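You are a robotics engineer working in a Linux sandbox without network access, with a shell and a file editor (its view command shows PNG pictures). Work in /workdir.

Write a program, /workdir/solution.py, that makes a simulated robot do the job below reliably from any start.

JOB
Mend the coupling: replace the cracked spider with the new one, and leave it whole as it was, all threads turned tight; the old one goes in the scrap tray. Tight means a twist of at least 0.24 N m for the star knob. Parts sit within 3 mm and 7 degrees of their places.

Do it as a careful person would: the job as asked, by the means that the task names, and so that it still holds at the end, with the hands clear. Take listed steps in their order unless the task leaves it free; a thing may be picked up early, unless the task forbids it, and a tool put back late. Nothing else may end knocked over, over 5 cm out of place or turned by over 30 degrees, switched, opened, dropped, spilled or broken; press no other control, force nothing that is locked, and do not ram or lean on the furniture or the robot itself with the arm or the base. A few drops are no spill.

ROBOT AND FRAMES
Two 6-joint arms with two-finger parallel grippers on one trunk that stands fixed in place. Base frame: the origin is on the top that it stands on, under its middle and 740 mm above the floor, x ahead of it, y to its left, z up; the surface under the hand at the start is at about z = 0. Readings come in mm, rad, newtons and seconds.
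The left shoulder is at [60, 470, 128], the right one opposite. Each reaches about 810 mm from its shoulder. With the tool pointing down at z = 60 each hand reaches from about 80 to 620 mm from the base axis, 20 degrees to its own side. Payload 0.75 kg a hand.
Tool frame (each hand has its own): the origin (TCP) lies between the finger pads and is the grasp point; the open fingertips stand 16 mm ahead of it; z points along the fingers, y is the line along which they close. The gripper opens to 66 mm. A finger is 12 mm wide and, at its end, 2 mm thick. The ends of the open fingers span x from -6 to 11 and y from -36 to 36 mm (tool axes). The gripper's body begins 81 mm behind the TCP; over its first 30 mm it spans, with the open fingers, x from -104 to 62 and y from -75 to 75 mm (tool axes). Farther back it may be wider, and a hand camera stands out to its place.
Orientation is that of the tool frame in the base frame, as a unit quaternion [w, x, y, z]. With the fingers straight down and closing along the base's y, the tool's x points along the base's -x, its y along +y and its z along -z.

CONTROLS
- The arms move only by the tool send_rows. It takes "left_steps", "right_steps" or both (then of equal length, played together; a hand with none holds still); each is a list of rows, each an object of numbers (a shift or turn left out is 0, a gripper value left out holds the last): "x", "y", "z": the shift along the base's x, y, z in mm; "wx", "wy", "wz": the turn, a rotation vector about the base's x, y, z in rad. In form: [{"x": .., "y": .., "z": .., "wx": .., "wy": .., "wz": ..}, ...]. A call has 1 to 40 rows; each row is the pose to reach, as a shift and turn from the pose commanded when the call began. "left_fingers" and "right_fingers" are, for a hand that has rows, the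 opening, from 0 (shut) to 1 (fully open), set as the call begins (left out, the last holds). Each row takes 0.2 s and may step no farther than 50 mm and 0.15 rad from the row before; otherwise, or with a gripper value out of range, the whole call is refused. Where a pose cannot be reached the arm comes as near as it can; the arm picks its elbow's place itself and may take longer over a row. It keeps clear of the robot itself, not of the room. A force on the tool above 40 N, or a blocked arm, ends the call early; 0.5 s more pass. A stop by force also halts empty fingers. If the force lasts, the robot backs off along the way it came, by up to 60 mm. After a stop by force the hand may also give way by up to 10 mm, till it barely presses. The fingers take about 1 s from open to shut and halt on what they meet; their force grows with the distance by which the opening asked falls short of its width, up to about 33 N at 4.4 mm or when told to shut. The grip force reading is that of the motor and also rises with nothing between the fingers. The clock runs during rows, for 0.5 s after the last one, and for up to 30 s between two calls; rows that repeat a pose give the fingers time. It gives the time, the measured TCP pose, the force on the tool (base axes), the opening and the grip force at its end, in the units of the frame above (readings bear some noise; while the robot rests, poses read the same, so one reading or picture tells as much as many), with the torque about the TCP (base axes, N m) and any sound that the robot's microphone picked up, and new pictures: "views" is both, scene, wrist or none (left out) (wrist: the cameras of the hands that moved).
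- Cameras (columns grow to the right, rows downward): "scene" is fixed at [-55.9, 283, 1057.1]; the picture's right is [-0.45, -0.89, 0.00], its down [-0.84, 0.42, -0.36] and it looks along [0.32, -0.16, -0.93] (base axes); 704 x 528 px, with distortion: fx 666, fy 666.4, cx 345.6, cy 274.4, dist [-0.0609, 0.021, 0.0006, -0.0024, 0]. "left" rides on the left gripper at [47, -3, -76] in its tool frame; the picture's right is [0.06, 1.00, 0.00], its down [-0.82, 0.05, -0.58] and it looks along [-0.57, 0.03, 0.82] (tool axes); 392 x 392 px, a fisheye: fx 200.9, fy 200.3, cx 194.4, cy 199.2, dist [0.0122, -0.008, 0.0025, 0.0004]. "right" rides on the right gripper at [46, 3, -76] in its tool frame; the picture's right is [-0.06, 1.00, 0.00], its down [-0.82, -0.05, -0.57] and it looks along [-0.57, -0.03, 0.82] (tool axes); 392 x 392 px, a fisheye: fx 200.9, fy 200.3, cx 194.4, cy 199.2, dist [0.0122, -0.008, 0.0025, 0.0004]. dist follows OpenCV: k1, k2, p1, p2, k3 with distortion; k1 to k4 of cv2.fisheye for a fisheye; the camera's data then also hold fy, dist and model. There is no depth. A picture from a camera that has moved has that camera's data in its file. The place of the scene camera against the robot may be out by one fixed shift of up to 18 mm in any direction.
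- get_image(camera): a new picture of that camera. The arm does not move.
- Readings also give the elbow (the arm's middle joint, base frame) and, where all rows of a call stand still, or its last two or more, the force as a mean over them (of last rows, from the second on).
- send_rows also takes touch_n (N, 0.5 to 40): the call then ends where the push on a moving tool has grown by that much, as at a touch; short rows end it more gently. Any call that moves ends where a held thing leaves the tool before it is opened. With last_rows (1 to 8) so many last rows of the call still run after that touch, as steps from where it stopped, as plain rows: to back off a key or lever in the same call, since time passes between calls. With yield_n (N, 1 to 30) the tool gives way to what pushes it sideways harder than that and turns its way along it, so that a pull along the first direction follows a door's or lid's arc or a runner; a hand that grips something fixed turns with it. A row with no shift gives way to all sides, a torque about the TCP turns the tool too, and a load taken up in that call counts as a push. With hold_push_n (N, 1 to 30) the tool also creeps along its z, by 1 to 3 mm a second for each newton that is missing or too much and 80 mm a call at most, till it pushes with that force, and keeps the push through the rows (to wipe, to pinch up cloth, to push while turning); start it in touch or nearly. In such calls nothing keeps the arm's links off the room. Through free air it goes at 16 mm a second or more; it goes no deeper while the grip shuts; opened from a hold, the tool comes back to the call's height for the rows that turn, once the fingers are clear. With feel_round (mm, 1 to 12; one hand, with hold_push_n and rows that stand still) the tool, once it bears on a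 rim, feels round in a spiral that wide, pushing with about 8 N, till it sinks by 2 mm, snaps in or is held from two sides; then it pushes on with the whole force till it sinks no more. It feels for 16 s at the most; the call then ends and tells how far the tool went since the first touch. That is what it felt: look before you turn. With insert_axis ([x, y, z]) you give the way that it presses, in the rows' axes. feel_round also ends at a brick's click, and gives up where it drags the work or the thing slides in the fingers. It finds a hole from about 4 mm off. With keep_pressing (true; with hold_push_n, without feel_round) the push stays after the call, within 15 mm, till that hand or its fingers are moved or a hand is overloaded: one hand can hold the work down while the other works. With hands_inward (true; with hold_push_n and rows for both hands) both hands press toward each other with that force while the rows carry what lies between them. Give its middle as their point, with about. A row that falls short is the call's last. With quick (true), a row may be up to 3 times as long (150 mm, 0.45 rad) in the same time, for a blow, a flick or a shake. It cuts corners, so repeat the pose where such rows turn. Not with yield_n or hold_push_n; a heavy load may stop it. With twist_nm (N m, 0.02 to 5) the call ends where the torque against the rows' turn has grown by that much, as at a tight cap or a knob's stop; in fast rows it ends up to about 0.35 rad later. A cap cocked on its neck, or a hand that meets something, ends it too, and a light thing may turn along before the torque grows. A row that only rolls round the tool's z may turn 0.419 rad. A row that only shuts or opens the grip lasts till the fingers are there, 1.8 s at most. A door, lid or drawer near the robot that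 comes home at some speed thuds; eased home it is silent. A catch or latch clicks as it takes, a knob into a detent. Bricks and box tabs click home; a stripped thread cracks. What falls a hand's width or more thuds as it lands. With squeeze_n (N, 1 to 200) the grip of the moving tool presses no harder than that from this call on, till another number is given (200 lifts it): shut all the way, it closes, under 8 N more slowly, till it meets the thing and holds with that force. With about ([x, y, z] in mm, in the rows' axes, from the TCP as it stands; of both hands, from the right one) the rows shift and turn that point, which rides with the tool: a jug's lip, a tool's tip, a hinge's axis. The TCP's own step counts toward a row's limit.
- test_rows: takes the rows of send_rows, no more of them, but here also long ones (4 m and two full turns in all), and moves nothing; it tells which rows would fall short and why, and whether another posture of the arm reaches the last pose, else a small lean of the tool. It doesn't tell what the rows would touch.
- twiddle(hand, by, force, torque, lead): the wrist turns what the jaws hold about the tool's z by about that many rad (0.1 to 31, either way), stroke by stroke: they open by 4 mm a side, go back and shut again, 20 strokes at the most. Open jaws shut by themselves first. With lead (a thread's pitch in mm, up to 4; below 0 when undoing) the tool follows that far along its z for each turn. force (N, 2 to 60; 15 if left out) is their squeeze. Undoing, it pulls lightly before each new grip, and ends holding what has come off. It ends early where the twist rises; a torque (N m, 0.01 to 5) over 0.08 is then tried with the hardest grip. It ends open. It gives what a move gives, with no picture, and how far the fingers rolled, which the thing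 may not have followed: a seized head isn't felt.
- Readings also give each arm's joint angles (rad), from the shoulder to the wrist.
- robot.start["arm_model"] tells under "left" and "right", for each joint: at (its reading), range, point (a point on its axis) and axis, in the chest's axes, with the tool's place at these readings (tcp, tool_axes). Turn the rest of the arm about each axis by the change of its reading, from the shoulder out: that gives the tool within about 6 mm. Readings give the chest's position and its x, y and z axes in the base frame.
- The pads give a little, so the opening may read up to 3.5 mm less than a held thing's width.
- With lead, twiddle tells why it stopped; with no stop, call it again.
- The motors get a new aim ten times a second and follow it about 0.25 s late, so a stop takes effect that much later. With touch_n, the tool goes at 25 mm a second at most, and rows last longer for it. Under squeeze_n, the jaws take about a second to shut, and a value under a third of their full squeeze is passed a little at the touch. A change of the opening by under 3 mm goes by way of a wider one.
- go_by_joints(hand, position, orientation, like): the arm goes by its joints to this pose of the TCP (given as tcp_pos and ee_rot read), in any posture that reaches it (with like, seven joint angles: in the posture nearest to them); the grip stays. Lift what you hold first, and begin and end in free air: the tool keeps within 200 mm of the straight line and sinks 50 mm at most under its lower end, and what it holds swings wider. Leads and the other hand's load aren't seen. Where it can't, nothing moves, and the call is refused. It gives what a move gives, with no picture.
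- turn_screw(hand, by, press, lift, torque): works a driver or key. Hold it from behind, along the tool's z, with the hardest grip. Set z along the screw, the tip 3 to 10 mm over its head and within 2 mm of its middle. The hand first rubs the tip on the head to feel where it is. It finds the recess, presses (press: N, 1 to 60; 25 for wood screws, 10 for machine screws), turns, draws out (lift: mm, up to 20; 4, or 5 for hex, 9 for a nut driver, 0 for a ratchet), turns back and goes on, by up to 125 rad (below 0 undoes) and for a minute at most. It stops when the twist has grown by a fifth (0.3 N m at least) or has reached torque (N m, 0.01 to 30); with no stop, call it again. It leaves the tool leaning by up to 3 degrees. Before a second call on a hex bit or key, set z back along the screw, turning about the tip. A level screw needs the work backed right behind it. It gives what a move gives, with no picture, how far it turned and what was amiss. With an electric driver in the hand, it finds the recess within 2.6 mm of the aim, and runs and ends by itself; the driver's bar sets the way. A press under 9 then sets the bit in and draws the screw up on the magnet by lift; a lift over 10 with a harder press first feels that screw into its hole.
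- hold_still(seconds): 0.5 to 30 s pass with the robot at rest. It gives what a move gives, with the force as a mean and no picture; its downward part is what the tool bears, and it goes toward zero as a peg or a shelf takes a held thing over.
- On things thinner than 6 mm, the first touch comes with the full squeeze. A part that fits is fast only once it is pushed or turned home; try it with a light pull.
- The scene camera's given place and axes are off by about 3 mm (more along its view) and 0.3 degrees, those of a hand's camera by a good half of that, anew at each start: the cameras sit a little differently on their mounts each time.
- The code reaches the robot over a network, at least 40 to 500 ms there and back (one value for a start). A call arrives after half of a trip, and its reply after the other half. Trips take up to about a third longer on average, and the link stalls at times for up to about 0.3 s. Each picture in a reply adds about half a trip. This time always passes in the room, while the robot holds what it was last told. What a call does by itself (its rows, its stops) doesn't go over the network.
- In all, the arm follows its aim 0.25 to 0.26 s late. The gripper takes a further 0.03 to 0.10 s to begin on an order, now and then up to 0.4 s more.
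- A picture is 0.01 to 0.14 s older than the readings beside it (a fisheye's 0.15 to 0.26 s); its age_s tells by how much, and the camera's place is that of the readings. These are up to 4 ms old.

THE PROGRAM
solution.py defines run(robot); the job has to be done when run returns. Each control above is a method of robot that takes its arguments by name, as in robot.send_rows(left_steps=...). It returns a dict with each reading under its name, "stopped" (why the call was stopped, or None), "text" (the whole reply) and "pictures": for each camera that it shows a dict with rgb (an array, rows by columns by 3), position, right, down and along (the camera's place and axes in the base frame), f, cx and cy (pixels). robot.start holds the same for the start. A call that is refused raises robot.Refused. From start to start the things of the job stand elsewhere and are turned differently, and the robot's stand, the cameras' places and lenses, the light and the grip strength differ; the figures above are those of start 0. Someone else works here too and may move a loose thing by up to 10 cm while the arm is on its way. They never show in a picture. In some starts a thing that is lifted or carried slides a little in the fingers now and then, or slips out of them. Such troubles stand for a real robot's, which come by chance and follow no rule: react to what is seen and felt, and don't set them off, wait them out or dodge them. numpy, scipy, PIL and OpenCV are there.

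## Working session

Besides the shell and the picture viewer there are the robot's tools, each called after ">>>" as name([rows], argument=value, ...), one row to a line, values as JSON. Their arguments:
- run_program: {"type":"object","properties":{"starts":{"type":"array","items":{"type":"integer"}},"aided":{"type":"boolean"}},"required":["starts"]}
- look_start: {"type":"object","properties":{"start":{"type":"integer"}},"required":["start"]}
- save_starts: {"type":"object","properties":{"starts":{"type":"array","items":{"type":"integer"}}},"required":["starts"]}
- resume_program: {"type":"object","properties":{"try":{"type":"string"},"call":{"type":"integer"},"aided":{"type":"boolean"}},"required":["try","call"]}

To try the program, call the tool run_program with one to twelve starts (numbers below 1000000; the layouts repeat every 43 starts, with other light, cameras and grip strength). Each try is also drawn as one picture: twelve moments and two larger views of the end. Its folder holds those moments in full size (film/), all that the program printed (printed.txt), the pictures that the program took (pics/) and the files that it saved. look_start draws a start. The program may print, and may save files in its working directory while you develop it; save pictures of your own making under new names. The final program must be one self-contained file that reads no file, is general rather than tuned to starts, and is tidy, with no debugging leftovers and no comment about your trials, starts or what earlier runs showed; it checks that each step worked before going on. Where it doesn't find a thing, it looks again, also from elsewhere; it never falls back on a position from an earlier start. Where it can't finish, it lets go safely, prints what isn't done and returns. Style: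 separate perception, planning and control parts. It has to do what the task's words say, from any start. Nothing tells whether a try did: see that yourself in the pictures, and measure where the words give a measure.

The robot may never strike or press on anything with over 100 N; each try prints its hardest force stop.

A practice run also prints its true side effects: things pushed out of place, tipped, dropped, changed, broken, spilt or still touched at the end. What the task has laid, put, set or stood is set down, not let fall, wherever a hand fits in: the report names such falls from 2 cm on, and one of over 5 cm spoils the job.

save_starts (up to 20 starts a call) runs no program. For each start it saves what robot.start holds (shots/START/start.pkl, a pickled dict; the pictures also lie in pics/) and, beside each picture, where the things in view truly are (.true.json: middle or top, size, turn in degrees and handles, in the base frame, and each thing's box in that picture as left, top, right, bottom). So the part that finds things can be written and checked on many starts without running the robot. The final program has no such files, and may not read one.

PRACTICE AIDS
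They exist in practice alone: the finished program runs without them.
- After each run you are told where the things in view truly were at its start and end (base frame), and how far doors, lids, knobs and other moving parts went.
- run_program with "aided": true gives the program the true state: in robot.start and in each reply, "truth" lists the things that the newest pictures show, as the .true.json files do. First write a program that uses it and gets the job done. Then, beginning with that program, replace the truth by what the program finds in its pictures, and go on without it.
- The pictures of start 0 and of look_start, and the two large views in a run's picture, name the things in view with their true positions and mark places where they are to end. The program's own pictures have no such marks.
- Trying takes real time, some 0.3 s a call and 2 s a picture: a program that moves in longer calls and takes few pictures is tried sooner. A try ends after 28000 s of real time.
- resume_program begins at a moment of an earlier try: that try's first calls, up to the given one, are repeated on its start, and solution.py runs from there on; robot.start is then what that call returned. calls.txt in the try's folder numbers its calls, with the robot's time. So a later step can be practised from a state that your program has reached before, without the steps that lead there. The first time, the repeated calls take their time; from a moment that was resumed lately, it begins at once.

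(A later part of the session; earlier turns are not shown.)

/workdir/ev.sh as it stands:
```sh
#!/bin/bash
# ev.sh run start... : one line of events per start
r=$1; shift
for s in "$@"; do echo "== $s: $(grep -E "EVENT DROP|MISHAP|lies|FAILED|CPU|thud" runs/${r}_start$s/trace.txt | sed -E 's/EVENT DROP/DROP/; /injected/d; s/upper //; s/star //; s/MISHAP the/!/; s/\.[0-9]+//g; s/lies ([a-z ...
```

>>> run_program(starts=[67,68,74,78,82,88,58,72,73,46,64,53], aided=true)

```text
start 67: the program ran to its end; ended at 1207 s after 629 calls; force stops 0; side effects: none; picture: runs/023_start67/film.png
truly, at the start (base frame, mm): new spider middle [72.0, 181.0, 8.0], turned -50.0 degrees; upper hub middle [245.0, 50.0, 114.0], turned -90.0 degrees; bearing bridge middle [245.0, 50.0, 131.0], turned -90.0 degrees; star knob middle [245.0, 125.0, 148.0], turned -90.0 degrees; star knob middle [245.0, -25.0, 148.0], turned -90.0 degrees; cracked spider middle [245.0, 50.0, 83.0], turned -90.0 degrees; scrap tray top [345.0, -200.0, 4.0], turned -94.0 degrees; leaflet middle [434.0, 378.0, 133.0], turned -81.0 degrees; scrap tray middle [345.0, -200.0, 15.0], turned -94.0 degrees; inner plate middle [305.0, -400.0, 16.0], turned -89.0 degrees; inner plate middle [365.0, -400.0, 16.0], turned -92.0 degrees; plate rest middle [365.0, -400.0, 7.0], turned -90.0 degrees
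truly, at the end (base frame, mm): new spider middle [245.0, 50.0, 83.0], turned 30.0 degrees; upper hub middle [245.0, 49.0, 114.0], turned -90.0 degrees; bearing bridge middle [245.0, 49.0, 131.0], turned -90.0 degrees; star knob middle [245.0, 125.0, 147.0], turned 120.0 degrees; star knob middle [245.0, -25.0, 147.0], turned 128.0 degrees; cracked spider middle [343.0, -200.0, 12.0], turned 16.0 degrees; scrap tray top [345.0, -200.0, 4.0], turned -94.0 degrees; inner plate middle [305.0, -400.0, 16.0], turned -89.0 degrees; pin link middle [210.0, -505.0, 23.0], turned -93.0 degrees; leaflet middle [434.0, 378.0, 133.0], turned -81.0 degrees; inner plate middle [365.0, -400.0, 16.0], turned -92.0 degrees; plate rest middle [365.0, -400.0, 7.0], turned -90.0 degrees; inner plate middle [425.0, -400.0, 16.0], turned -89.0 degrees; pin link middle [210.0, -635.0, 23.0], turned -86.0 degrees; bush link middle [415.0, -520.0, 14.0], turned -88.0 degrees; scrap tray middle [345.0, -200.0, 15.0], turned -94.0 degrees
The coupling is mended.

start 68: the program ran to its end; ended at 1174 s after 582 calls; force stops 0; side effects: none; picture: runs/023_start68/film.png
truly, at the start (base frame, mm): new spider middle [282.0, -33.0, 8.0], turned 75.0 degrees; upper hub middle [295.0, 100.0, 114.0], turned -90.0 degrees; bearing bridge middle [295.0, 100.0, 131.0], turned -90.0 degrees; star knob middle [295.0, 175.0, 148.0], turned -90.0 degrees; star knob middle [295.0, 25.0, 148.0], turned -90.0 degrees; cracked spider middle [295.0, 100.0, 83.0], turned -90.0 degrees; scrap tray top [395.0, -150.0, 4.0], turned -94.0 degrees; scrap tray middle [395.0, -150.0, 15.0], turned -94.0 degrees; leaflet middle [572.0, 344.0, 133.0], turned -96.0 degrees; inner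 plate middle [355.0, -350.0, 16.0], turned -89.0 degrees; inner plate middle [415.0, -350.0, 16.0], turned -92.0 degrees; plate rest middle [415.0, -350.0, 7.0], turned -90.0 degrees; inner plate middle [475.0, -350.0, 16.0], turned -89.0 degrees
truly, at the end (base frame, mm): new spider middle [295.0, 100.0, 83.0], turned 90.0 degrees; upper hub middle [295.0, 100.0, 114.0], turned -90.0 degrees; bearing bridge middle [295.0, 100.0, 131.0], turned -90.0 degrees; star knob middle [295.0, 175.0, 147.0], turned 7.0 degrees; star knob middle [295.0, 25.0, 147.0], turned -2.0 degrees; cracked spider middle [392.0, -158.0, 12.0], turned -154.0 degrees; scrap tray top [395.0, -150.0, 4.0], turned -94.0 degrees; pin link middle [260.0, -455.0, 23.0], turned -93.0 degrees; inner plate middle [355.0, -350.0, 16.0], turned -89.0 degrees; pin link middle [260.0, -585.0, 23.0], turned -86.0 degrees; inner plate middle [415.0, -350.0, 16.0], turned -92.0 degrees; plate rest middle [415.0, -350.0, 7.0], turned -90.0 degrees; bush link middle [465.0, -470.0, 14.0], turned -88.0 degrees; inner plate middle [475.0, -350.0, 16.0], turned -89.0 degrees; pin cap middle [260.0, -705.0, 8.0], turned 90.0 degrees; leaflet middle [572.0, 344.0, 133.0], turned -96.0 degrees
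The coupling is mended.

start 74: the program ran to its end; ended at 1270 s after 625 calls; force stops 0; side effects: none; picture: runs/023_start74/film.png
truly, at the start (base frame, mm): new spider middle [324.0, 213.0, 8.0], turned 55.0 degrees; upper hub middle [245.0, 50.0, 114.0], turned -90.0 degrees; bearing bridge middle [245.0, 50.0, 131.0], turned -90.0 degrees; star knob middle [245.0, 125.0, 148.0], turned -90.0 degrees; star knob middle [245.0, -25.0, 148.0], turned -90.0 degrees; cracked spider middle [245.0, 50.0, 83.0], turned -90.0 degrees; scrap tray top [345.0, -200.0, 4.0], turned -94.0 degrees; scrap tray middle [345.0, -200.0, 15.0], turned -94.0 degrees; leaflet middle [518.0, 334.0, 133.0], turned -89.0 degrees; inner plate middle [305.0, -400.0, 16.0], turned -89.0 degrees; inner plate middle [365.0, -400.0, 16.0], turned -92.0 degrees; plate rest middle [365.0, -400.0, 7.0], turned -90.0 degrees
truly, at the end (base frame, mm): new spider middle [245.0, 50.0, 83.0], turned 150.0 degrees; upper hub middle [245.0, 51.0, 114.0], turned -90.0 degrees; bearing bridge middle [244.0, 51.0, 131.0], turned -90.0 degrees; star knob middle [245.0, 125.0, 147.0], turned 60.0 degrees; star knob middle [245.0, -25.0, 147.0], turned -1.0 degrees; cracked spider middle [344.0, -201.0, 12.0], turned 26.0 degrees; scrap tray top [345.0, -200.0, 4.0], turned -94.0 degrees; inner plate middle [305.0, -400.0, 16.0], turned -89.0 degrees; pin link middle [210.0, -505.0, 23.0], turned -93.0 degrees; inner plate middle [365.0, -400.0, 16.0], turned -92.0 degrees; plate rest middle [365.0, -400.0, 7.0], turned -90.0 degrees; inner plate middle [425.0, -400.0, 16.0], turned -89.0 degrees; bush link middle [415.0, -520.0, 14.0], turned -88.0 degrees; pin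 link middle [210.0, -635.0, 23.0], turned -86.0 degrees; leaflet middle [518.0, 334.0, 133.0], turned -89.0 degrees; scrap tray middle [345.0, -200.0, 15.0], turned -94.0 degrees
The coupling is mended.

start 78: the program ran to its end; ended at 1546 s after 666 calls; force stops 0; side effects: none; picture: runs/023_start78/film.png
truly, at the start (base frame, mm): new spider middle [278.0, 252.0, 8.0], turned -175.0 degrees; upper hub middle [245.0, -50.0, 114.0], turned -90.0 degrees; bearing bridge middle [245.0, -50.0, 131.0], turned -90.0 degrees; star knob middle [245.0, 25.0, 148.0], turned -90.0 degrees; star knob middle [245.0, -125.0, 148.0], turned -90.0 degrees; cracked spider middle [245.0, -50.0, 83.0], turned -90.0 degrees; scrap tray top [345.0, -300.0, 4.0], turned -94.0 degrees; scrap tray middle [345.0, -300.0, 15.0], turned -94.0 degrees; leaflet middle [554.0, 88.0, 133.0], turned -92.0 degrees
truly, at the end (base frame, mm): new spider middle [245.0, -50.0, 83.0], turned 150.0 degrees; upper hub middle [245.0, -50.0, 114.0], turned -90.0 degrees; bearing bridge middle [245.0, -50.0, 131.0], turned -90.0 degrees; star knob middle [245.0, 25.0, 147.0], turned 113.0 degrees; star knob middle [245.0, -125.0, 147.0], turned 122.0 degrees; cracked spider middle [344.0, -300.0, 12.0], turned 166.0 degrees; scrap tray top [345.0, -300.0, 4.0], turned -94.0 degrees; inner plate middle [305.0, -500.0, 16.0], turned -89.0 degrees; inner plate middle [365.0, -500.0, 16.0], turned -92.0 degrees; plate rest middle [365.0, -500.0, 7.0], turned -90.0 degrees; pin link middle [210.0, -605.0, 23.0], turned -93.0 degrees; scrap tray middle [345.0, -300.0, 15.0], turned -94.0 degrees; inner plate middle [425.0, -500.0, 16.0], turned -89.0 degrees; bush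 link middle [415.0, -620.0, 14.0], turned -88.0 degrees; pin link middle [210.0, -735.0, 23.0], turned -86.0 degrees
The coupling is mended.

start 82: the program ran to its end; ended at 1118 s after 545 calls; force stops 0; side effects: none; picture: runs/023_start82/film.png
truly, at the start (base frame, mm): new spider middle [208.0, 85.0, 8.0], turned 93.0 degrees; upper hub middle [245.0, -50.0, 114.0], turned -90.0 degrees; bearing bridge middle [245.0, -50.0, 131.0], turned -90.0 degrees; star knob middle [245.0, 25.0, 148.0], turned -90.0 degrees; star knob middle [245.0, -125.0, 148.0], turned -90.0 degrees; cracked spider middle [245.0, -50.0, 83.0], turned -90.0 degrees; scrap tray top [345.0, -300.0, 4.0], turned -94.0 degrees; scrap tray middle [345.0, -300.0, 15.0], turned -94.0 degrees; leaflet middle [515.0, 70.0, 133.0], turned -87.0 degrees; inner plate middle [305.0, -500.0, 16.0], turned -89.0 degrees; inner plate middle [365.0, -500.0, 16.0], turned -92.0 degrees; plate rest middle [365.0, -500.0, 7.0], turned -90.0 degrees; inner plate middle [425.0, -500.0, 16.0], turned -89.0 degrees
truly, at the end (base frame, mm): new spider middle [245.0, -50.0, 83.0], turned 150.0 degrees; upper hub middle [245.0, -49.0, 114.0], turned -90.0 degrees; bearing bridge middle [245.0, -49.0, 131.0], turned -90.0 degrees; star knob middle [245.0, 25.0, 147.0], turned 113.0 degrees; star knob middle [245.0, -125.0, 147.0], turned 63.0 degrees; cracked spider middle [344.0, -299.0, 12.0], turned 177.0 degrees; scrap tray top [346.0, -299.0, 4.0], turned -94.0 degrees; inner plate middle [305.0, -500.0, 16.0], turned -89.0 degrees; inner plate middle [365.0, -500.0, 16.0], turned -92.0 degrees; plate rest middle [365.0, -500.0, 7.0], turned -90.0 degrees; pin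 link middle [210.0, -605.0, 23.0], turned -93.0 degrees; scrap tray middle [346.0, -299.0, 15.0], turned -94.0 degrees; inner plate middle [425.0, -500.0, 16.0], turned -89.0 degrees; bush link middle [415.0, -620.0, 14.0], turned -88.0 degrees; pin link middle [210.0, -735.0, 23.0], turned -86.0 degrees
The coupling is mended.

start 88: the program ran to its end; ended at 1175 s after 599 calls; force stops 0; side effects: none; picture: runs/023_start88/film.png
truly, at the start (base frame, mm): new spider middle [221.0, 182.0, 8.0], turned 168.0 degrees; upper hub middle [245.0, -50.0, 114.0], turned -90.0 degrees; bearing bridge middle [245.0, -50.0, 131.0], turned -90.0 degrees; star knob middle [245.0, 25.0, 148.0], turned -90.0 degrees; star knob middle [245.0, -125.0, 148.0], turned -90.0 degrees; cracked spider middle [245.0, -50.0, 83.0], turned -90.0 degrees; scrap tray top [223.0, -220.0, 4.0], turned 14.0 degrees; scrap tray middle [223.0, -220.0, 15.0], turned 14.0 degrees; leaflet middle [489.0, 229.0, 133.0], turned -84.0 degrees; inner plate middle [305.0, -500.0, 16.0], turned -89.0 degrees; inner plate middle [365.0, -500.0, 16.0], turned -92.0 degrees
truly, at the end (base frame, mm): new spider middle [245.0, -50.0, 83.0], turned 150.0 degrees; upper hub middle [244.0, -49.0, 114.0], turned -90.0 degrees; bearing bridge middle [244.0, -49.0, 131.0], turned -90.0 degrees; star knob middle [245.0, 25.0, 147.0], turned 114.0 degrees; star knob middle [245.0, -125.0, 147.0], turned 125.0 degrees; cracked spider middle [223.0, -219.0, 12.0], turned 113.0 degrees; scrap tray top [223.0, -220.0, 4.0], turned 14.0 degrees; inner plate middle [305.0, -500.0, 16.0], turned -89.0 degrees; inner plate middle [365.0, -500.0, 16.0], turned -92.0 degrees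; plate rest middle [365.0, -500.0, 7.0], turned -90.0 degrees; pin link middle [210.0, -605.0, 23.0], turned -93.0 degrees; inner plate middle [425.0, -500.0, 16.0], turned -89.0 degrees; scrap tray middle [223.0, -220.0, 15.0], turned 14.0 degrees; bush link middle [415.0, -620.0, 14.0], turned -88.0 degrees; leaflet middle [489.0, 229.0, 133.0], turned -84.0 degrees; pin link middle [210.0, -735.0, 23.0], turned -86.0 degrees
The coupling is mended.

start 58: the program ran to its end; ended at 1203 s after 575 calls; force stops 0; side effects: none; picture: runs/023_start58/film.png
truly, at the start (base frame, mm): new spider middle [378.0, 249.0, 8.0], turned -169.0 degrees; upper hub middle [295.0, 50.0, 114.0], turned -90.0 degrees; bearing bridge middle [295.0, 50.0, 131.0], turned -90.0 degrees; star knob middle [295.0, 125.0, 148.0], turned -90.0 degrees; star knob middle [295.0, -25.0, 148.0], turned -90.0 degrees; cracked spider middle [295.0, 50.0, 83.0], turned -90.0 degrees; scrap tray top [395.0, -200.0, 4.0], turned -94.0 degrees; scrap tray middle [395.0, -200.0, 15.0], turned -94.0 degrees; leaflet middle [559.0, 253.0, 133.0], turned -100.0 degrees; inner plate middle [355.0, -400.0, 16.0], turned -89.0 degrees
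truly, at the end (base frame, mm): new spider middle [295.0, 50.0, 83.0], turned 150.0 degrees; upper hub middle [294.0, 50.0, 114.0], turned -90.0 degrees; bearing bridge middle [294.0, 51.0, 131.0], turned -90.0 degrees; star knob middle [295.0, 125.0, 147.0], turned 129.0 degrees; star knob middle [295.0, -25.0, 147.0], turned 67.0 degrees; cracked spider middle [394.0, -200.0, 12.0], turned -4.0 degrees; scrap tray top [395.0, -200.0, 4.0], turned -94.0 degrees; pin link middle [260.0, -505.0, 23.0], turned -93.0 degrees; inner plate middle [355.0, -400.0, 16.0], turned -89.0 degrees; inner plate middle [415.0, -400.0, 16.0], turned -92.0 degrees; plate rest middle [415.0, -400.0, 7.0], turned -90.0 degrees; pin link middle [260.0, -635.0, 23.0], turned -86.0 degrees; inner plate middle [475.0, -400.0, 16.0], turned -89.0 degrees; bush link middle [465.0, -520.0, 14.0], turned -88.0 degrees; scrap tray middle [395.0, -200.0, 15.0], turned -94.0 degrees; bush link middle [469.0, -650.0, 14.0], turned -94.0 degrees
The coupling is mended.

start 72: the program ran to its end; ended at 1375 s after 606 calls; force stops 0; side effects: none; picture: runs/023_start72/film.png
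truly, at the start (base frame, mm): new spider middle [321.0, 160.0, 8.0], turned 65.0 degrees; upper hub middle [295.0, 0.0, 114.0], turned -90.0 degrees; bearing bridge middle [295.0, 0.0, 131.0], turned -90.0 degrees; star knob middle [295.0, 75.0, 148.0], turned -90.0 degrees; star knob middle [295.0, -75.0, 148.0], turned -90.0 degrees; cracked spider middle [295.0, 0.0, 83.0], turned -90.0 degrees; scrap tray top [395.0, -250.0, 4.0], turned -94.0 degrees; scrap tray middle [395.0, -250.0, 15.0], turned -94.0 degrees; leaflet middle [587.0, 83.0, 133.0], turned -93.0 degrees
truly, at the end (base frame, mm): new spider middle [295.0, 0.0, 83.0], turned -90.0 degrees; upper hub middle [295.0, -1.0, 114.0], turned -90.0 degrees; bearing bridge middle [294.0, -1.0, 131.0], turned -90.0 degrees; star knob middle [295.0, 75.0, 147.0], turned 61.0 degrees; star knob middle [295.0, -75.0, 147.0], turned 2.0 degrees; cracked spider middle [394.0, -251.0, 12.0], turned -65.0 degrees; scrap tray top [395.0, -250.0, 4.0], turned -94.0 degrees; inner plate middle [355.0, -450.0, 16.0], turned -89.0 degrees; pin link middle [260.0, -555.0, 23.0], turned -93.0 degrees; inner plate middle [415.0, -450.0, 16.0], turned -92.0 degrees; plate rest middle [415.0, -450.0, 7.0], turned -90.0 degrees; inner plate middle [475.0, -450.0, 16.0], turned -89.0 degrees; pin link middle [260.0, -685.0, 23.0], turned -86.0 degrees; scrap tray middle [395.0, -250.0, 15.0], turned -94.0 degrees; bush link middle [465.0, -570.0, 14.0], turned -88.0 degrees; bush link middle [469.0, -700.0, 14.0], turned -94.0 degrees
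The coupling is mended.

start 73: the program ran to its end; ended at 1477 s after 613 calls; force stops 0; side effects: none; picture: runs/023_start73/film.png
truly, at the start (base frame, mm): new spider middle [115.0, 217.0, 8.0], turned -43.0 degrees; upper hub middle [245.0, 50.0, 114.0], turned -90.0 degrees; bearing bridge middle [245.0, 50.0, 131.0], turned -90.0 degrees; star knob middle [245.0, 125.0, 148.0], turned -90.0 degrees; star knob middle [245.0, -25.0, 148.0], turned -90.0 degrees; cracked spider middle [245.0, 50.0, 83.0], turned -90.0 degrees; scrap tray top [345.0, -200.0, 4.0], turned -94.0 degrees; leaflet middle [419.0, 196.0, 133.0], turned -90.0 degrees; inner plate middle [305.0, -400.0, 16.0], turned -89.0 degrees; inner plate middle [365.0, -400.0, 16.0], turned -92.0 degrees; pin link middle [210.0, -505.0, 23.0], turned -93.0 degrees; plate rest middle [365.0, -400.0, 7.0], turned -90.0 degrees; inner plate middle [425.0, -400.0, 16.0], turned -89.0 degrees; bush link middle [415.0, -520.0, 14.0], turned -88.0 degrees; pin link middle [210.0, -635.0, 23.0], turned -86.0 degrees; bush link middle [419.0, -650.0, 14.0], turned -94.0 degrees
truly, at the end (base frame, mm): new spider middle [245.0, 50.0, 83.0], turned -91.0 degrees; upper hub middle [245.0, 51.0, 114.0], turned -91.0 degrees; bearing bridge middle [245.0, 50.0, 131.0], turned -90.0 degrees; star knob middle [245.0, 125.0, 147.0], turned 122.0 degrees; star knob middle [245.0, -25.0, 147.0], turned 129.0 degrees; cracked spider middle [344.0, -200.0, 12.0], turned -164.0 degrees; scrap tray top [345.0, -200.0, 4.0], turned -94.0 degrees; inner plate middle [305.0, -400.0, 16.0], turned -89.0 degrees; pin link middle [210.0, -505.0, 23.0], turned -93.0 degrees; inner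 plate middle [365.0, -400.0, 16.0], turned -92.0 degrees; plate rest middle [365.0, -400.0, 7.0], turned -90.0 degrees; inner plate middle [425.0, -400.0, 16.0], turned -89.0 degrees; pin link middle [210.0, -635.0, 23.0], turned -86.0 degrees; bush link middle [415.0, -520.0, 14.0], turned -88.0 degrees; leaflet middle [419.0, 196.0, 133.0], turned -90.0 degrees; scrap tray middle [345.0, -200.0, 15.0], turned -94.0 degrees
The coupling is mended.

start 46: the program ran to its end; ended at 1192 s after 546 calls; force stops 0; side effects: none; picture: runs/023_start46/film.png
truly, at the start (base frame, mm): new spider middle [359.0, 31.0, 8.0], turned 112.0 degrees; upper hub middle [245.0, -50.0, 114.0], turned -90.0 degrees; bearing bridge middle [245.0, -50.0, 131.0], turned -90.0 degrees; star knob middle [245.0, 25.0, 148.0], turned -90.0 degrees; star knob middle [245.0, -125.0, 148.0], turned -90.0 degrees; cracked spider middle [245.0, -50.0, 83.0], turned -90.0 degrees; scrap tray top [345.0, -300.0, 4.0], turned -94.0 degrees; scrap tray middle [345.0, -300.0, 15.0], turned -94.0 degrees; leaflet middle [554.0, 199.0, 133.0], turned -88.0 degrees; inner plate middle [305.0, -500.0, 16.0], turned -89.0 degrees; inner plate middle [365.0, -500.0, 16.0], turned -92.0 degrees; plate rest middle [365.0, -500.0, 7.0], turned -90.0 degrees; inner plate middle [425.0, -500.0, 16.0], turned -89.0 degrees
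truly, at the end (base frame, mm): new spider middle [245.0, -50.0, 83.0], turned -151.0 degrees; upper hub middle [245.0, -50.0, 114.0], turned -92.0 degrees; bearing bridge middle [245.0, -49.0, 131.0], turned -90.0 degrees; star knob middle [245.0, 25.0, 147.0], turned -7.0 degrees; star knob middle [245.0, -125.0, 147.0], turned 120.0 degrees; cracked spider middle [344.0, -301.0, 12.0], turned 176.0 degrees; scrap tray top [345.0, -300.0, 4.0], turned -94.0 degrees; inner plate middle [305.0, -500.0, 16.0], turned -89.0 degrees; inner plate middle [365.0, -500.0, 16.0], turned -92.0 degrees; plate rest middle [365.0, -500.0, 7.0], turned -90.0 degrees; pin link middle [210.0, -605.0, 23.0], turned -93.0 degrees; scrap tray middle [345.0, -300.0, 15.0], turned -94.0 degrees; inner plate middle [425.0, -500.0, 16.0], turned -89.0 degrees; pin link middle [210.0, -735.0, 23.0], turned -86.0 degrees; leaflet middle [554.0, 199.0, 133.0], turned -88.0 degrees
The coupling is mended.

start 64: the program ran to its end; ended at 1062 s after 544 calls; force stops 0; side effects: none; picture: runs/023_start64/film.png
truly, at the start (base frame, mm): new spider middle [275.0, 211.0, 8.0], turned -63.0 degrees; upper hub middle [245.0, -50.0, 114.0], turned -90.0 degrees; bearing bridge middle [245.0, -50.0, 131.0], turned -90.0 degrees; star knob middle [245.0, 25.0, 148.0], turned -90.0 degrees; star knob middle [245.0, -125.0, 148.0], turned -90.0 degrees; cracked spider middle [245.0, -50.0, 83.0], turned -90.0 degrees; scrap tray top [345.0, -300.0, 4.0], turned -94.0 degrees; scrap tray middle [345.0, -300.0, 15.0], turned -94.0 degrees; leaflet middle [518.0, 121.0, 133.0], turned -82.0 degrees; inner plate middle [305.0, -500.0, 16.0], turned -89.0 degrees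; inner plate middle [365.0, -500.0, 16.0], turned -92.0 degrees; plate rest middle [365.0, -500.0, 7.0], turned -90.0 degrees
truly, at the end (base frame, mm): new spider middle [245.0, -50.0, 83.0], turned -90.0 degrees; upper hub middle [245.0, -50.0, 114.0], turned -91.0 degrees; bearing bridge middle [244.0, -50.0, 131.0], turned -90.0 degrees; star knob middle [245.0, 25.0, 147.0], turned 114.0 degrees; star knob middle [245.0, -125.0, 147.0], turned 123.0 degrees; cracked spider middle [345.0, -300.0, 12.0], turned -164.0 degrees; scrap tray top [345.0, -300.0, 4.0], turned -94.0 degrees; inner plate middle [305.0, -500.0, 16.0], turned -89.0 degrees; inner plate middle [365.0, -500.0, 16.0], turned -92.0 degrees; plate rest middle [365.0, -500.0, 7.0], turned -90.0 degrees; pin link middle [210.0, -605.0, 23.0], turned -93.0 degrees; scrap tray middle [345.0, -300.0, 15.0], turned -94.0 degrees; inner plate middle [425.0, -500.0, 16.0], turned -89.0 degrees; bush link middle [415.0, -620.0, 14.0], turned -88.0 degrees; pin link middle [210.0, -735.0, 23.0], turned -86.0 degrees
The coupling is mended.

start 53: the program ran to its end; ended at 1210 s after 609 calls; force stops 0; side effects: none; picture: runs/023_start53/film.png
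truly, at the start (base frame, mm): new spider middle [337.0, 252.0, 8.0], turned -142.0 degrees; upper hub middle [245.0, -50.0, 114.0], turned -90.0 degrees; bearing bridge middle [245.0, -50.0, 131.0], turned -90.0 degrees; star knob middle [245.0, 25.0, 148.0], turned -90.0 degrees; star knob middle [245.0, -125.0, 148.0], turned -90.0 degrees; cracked spider middle [245.0, -50.0, 83.0], turned -90.0 degrees; scrap tray top [345.0, -300.0, 4.0], turned -94.0 degrees; leaflet middle [525.0, 181.0, 133.0], turned -91.0 degrees; scrap tray middle [345.0, -300.0, 15.0], turned -94.0 degrees
truly, at the end (base frame, mm): new spider middle [245.0, -50.0, 83.0], turned 151.0 degrees; upper hub middle [245.0, -50.0, 114.0], turned -88.0 degrees; bearing bridge middle [245.0, -50.0, 131.0], turned -90.0 degrees; star knob middle [245.0, 25.0, 147.0], turned 53.0 degrees; star knob middle [245.0, -125.0, 147.0], turned 68.0 degrees; cracked spider middle [345.0, -301.0, 12.0], turned 176.0 degrees; scrap tray top [346.0, -300.0, 4.0], turned -94.0 degrees; inner plate middle [305.0, -500.0, 16.0], turned -89.0 degrees; inner plate middle [365.0, -500.0, 16.0], turned -92.0 degrees; plate rest middle [365.0, -500.0, 7.0], turned -90.0 degrees; pin link middle [210.0, -605.0, 23.0], turned -93.0 degrees; scrap tray middle [346.0, -300.0, 15.0], turned -94.0 degrees; inner plate middle [425.0, -500.0, 16.0], turned -89.0 degrees; bush link middle [415.0, -620.0, 14.0], turned -88.0 degrees; pin link middle [210.0, -735.0, 23.0], turned -86.0 degrees; leaflet middle [525.0, 181.0, 133.0], turned -91.0 degrees
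The coupling is mended.
```

```bash
cd /workdir && ./ev.sh 023 67 68 74 78 82 88 58 72 73 46 64 53; grep -h "tight \[" runs/023_start*/trace.txt | sed -E 's/^\[[0-9]+\] //' | cut -c1-90 | awk 'length($0)>0' | grep -v "0.0[0-9] 0.0[0-9] 0.0" | head -50
```

```text
== 67: 332:! fingers came down on something at the bridge;344:! fingers came down on something at the bridge;629:CPU 22;
== 68: 582:CPU 22;
== 74: 96:! fingers came down on something at the right knob;271:! new spider is not where it was;625:CPU 22;
== 78: 398:! place for the bridge is not free;666:CPU 25;
== 82: 545:CPU 21;
== 88: 599:CPU 22;
== 58: 575:CPU 22;
== 72: 158:! fingers came down on something at the bridge;237:! cracked spider is not where it was;606:CPU 23;
== 73: 293:! hub is not where it was;307:hub@ 0;534:! right arm was stopped: right hand out of reach, approached as far as the arm can;613:CPU 26;
== 46: 546:CPU 21;
== 64: 544:CPU 20;
== 53: 609:CPU 21;
tight [0.   0.3  0.45 0.48 0.52] 30.5 135.4 157.17 [-1.5  1.8 -3.2]
tight [0.   0.3  0.53 0.59] 30.4 135.98 159.09 [ 0.1 -3.4 -5.2]
tight [0.   0.33 0.41 0.43 0.51 0.52] 30.7 135.91 159.9 [-2.7  5.8 -8.9]
tight [0.   0.3  0.44 0.5  0.55] 30.6 135.65 159.17 [-0.6 -4.2 -5.9]
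tight [0.   0.29 0.52 0.51] 30.4 137.36 161.51 [-3.3  2.6 -8.8]
tight [0.   0.33 0.43 0.49 0.57] 30.7 135.36 157.61 [ 0.  -3.   0.7]
tight [0.   0.35 0.41 0.37 0.5  0.52] 30.4 138.14 160.4 [-1.3  0.5 -5.1]
tight [0.   0.34 0.53 0.59] 30.8 135.8 159.25 [ 2.1 -0.3 -2.8]
tight [0.   0.28 0.52 0.57] 30.5 137.53 161.36 [-1.2 -0.4 -8.7]
tight [0.   0.31 0.47 0.6 ] 30.7 135.99 159.7 [-0.7 -2.3 -4.7]
tight [0.   0.26 0.42 0.56 0.62] 30.9 137.5 162.68 [-0.1 -3.3 -7.2]
tight [ 0.    0.08  0.06  0.07 -0.02  0.04  0.02  0.07  0.09  0.04  0.05  0.08] 30.6 142.6
tight [0.  0.3 0.5 0.6] 30.5 135.74 159.86 [-2.5  3.6 -2.7]
tight [0.   0.31 0.46 0.63] 30.6 135.64 158.75 [ 2.2 -4.9  0.9]
tight [0.   0.31 0.43 0.51 0.58] 30.9 138.24 161.43 [4.1 4.  1.3]
tight [0.   0.32 0.45 0.47 0.53] 30.5 137.88 160.41 [ 0.2 -1.7 -4.1]
tight [0.   0.31 0.51 0.59] 30.6 136.28 156.8 [-1.7 -7.9 -7.5]
tight [0.   0.29 0.39 0.53 0.51] 30.9 136.69 160.56 [ -3.3   5.4 -10.9]
tight [ 0.    0.02  0.    0.    0.    0.02  0.06  0.01  0.02 -0.03  0.05  0.03] 30.4 142.9
tight [0.   0.33 0.44 0.52 0.56] 30.7 135.67 158.72 [ 3.1  4.  -1.4]
tight [0.   0.3  0.58 0.54] 30.5 137.75 159.01 [ 0.9 -1.1 -1. ]
tight [0.   0.35 0.58 0.58] 30.3 135.53 159.02 [ 0.1 -3.5 -8.2]
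tight [0.   0.35 0.43 0.66] 30.6 137.3 161.24 [-1.   0.8 -7.2]
tight [0.   0.3  0.49 0.56] 30.5 135.03 158.05 [ 1.4 -1.  -5.6]
tight [0.   0.29 0.42 0.62] 30.7 137.76 160.69 [-3.6  4.6 -4.8]
tight [0.   0.28 0.55 0.49] 30.7 136.2 160.04 [ 0.3  0.  -7.3]
```

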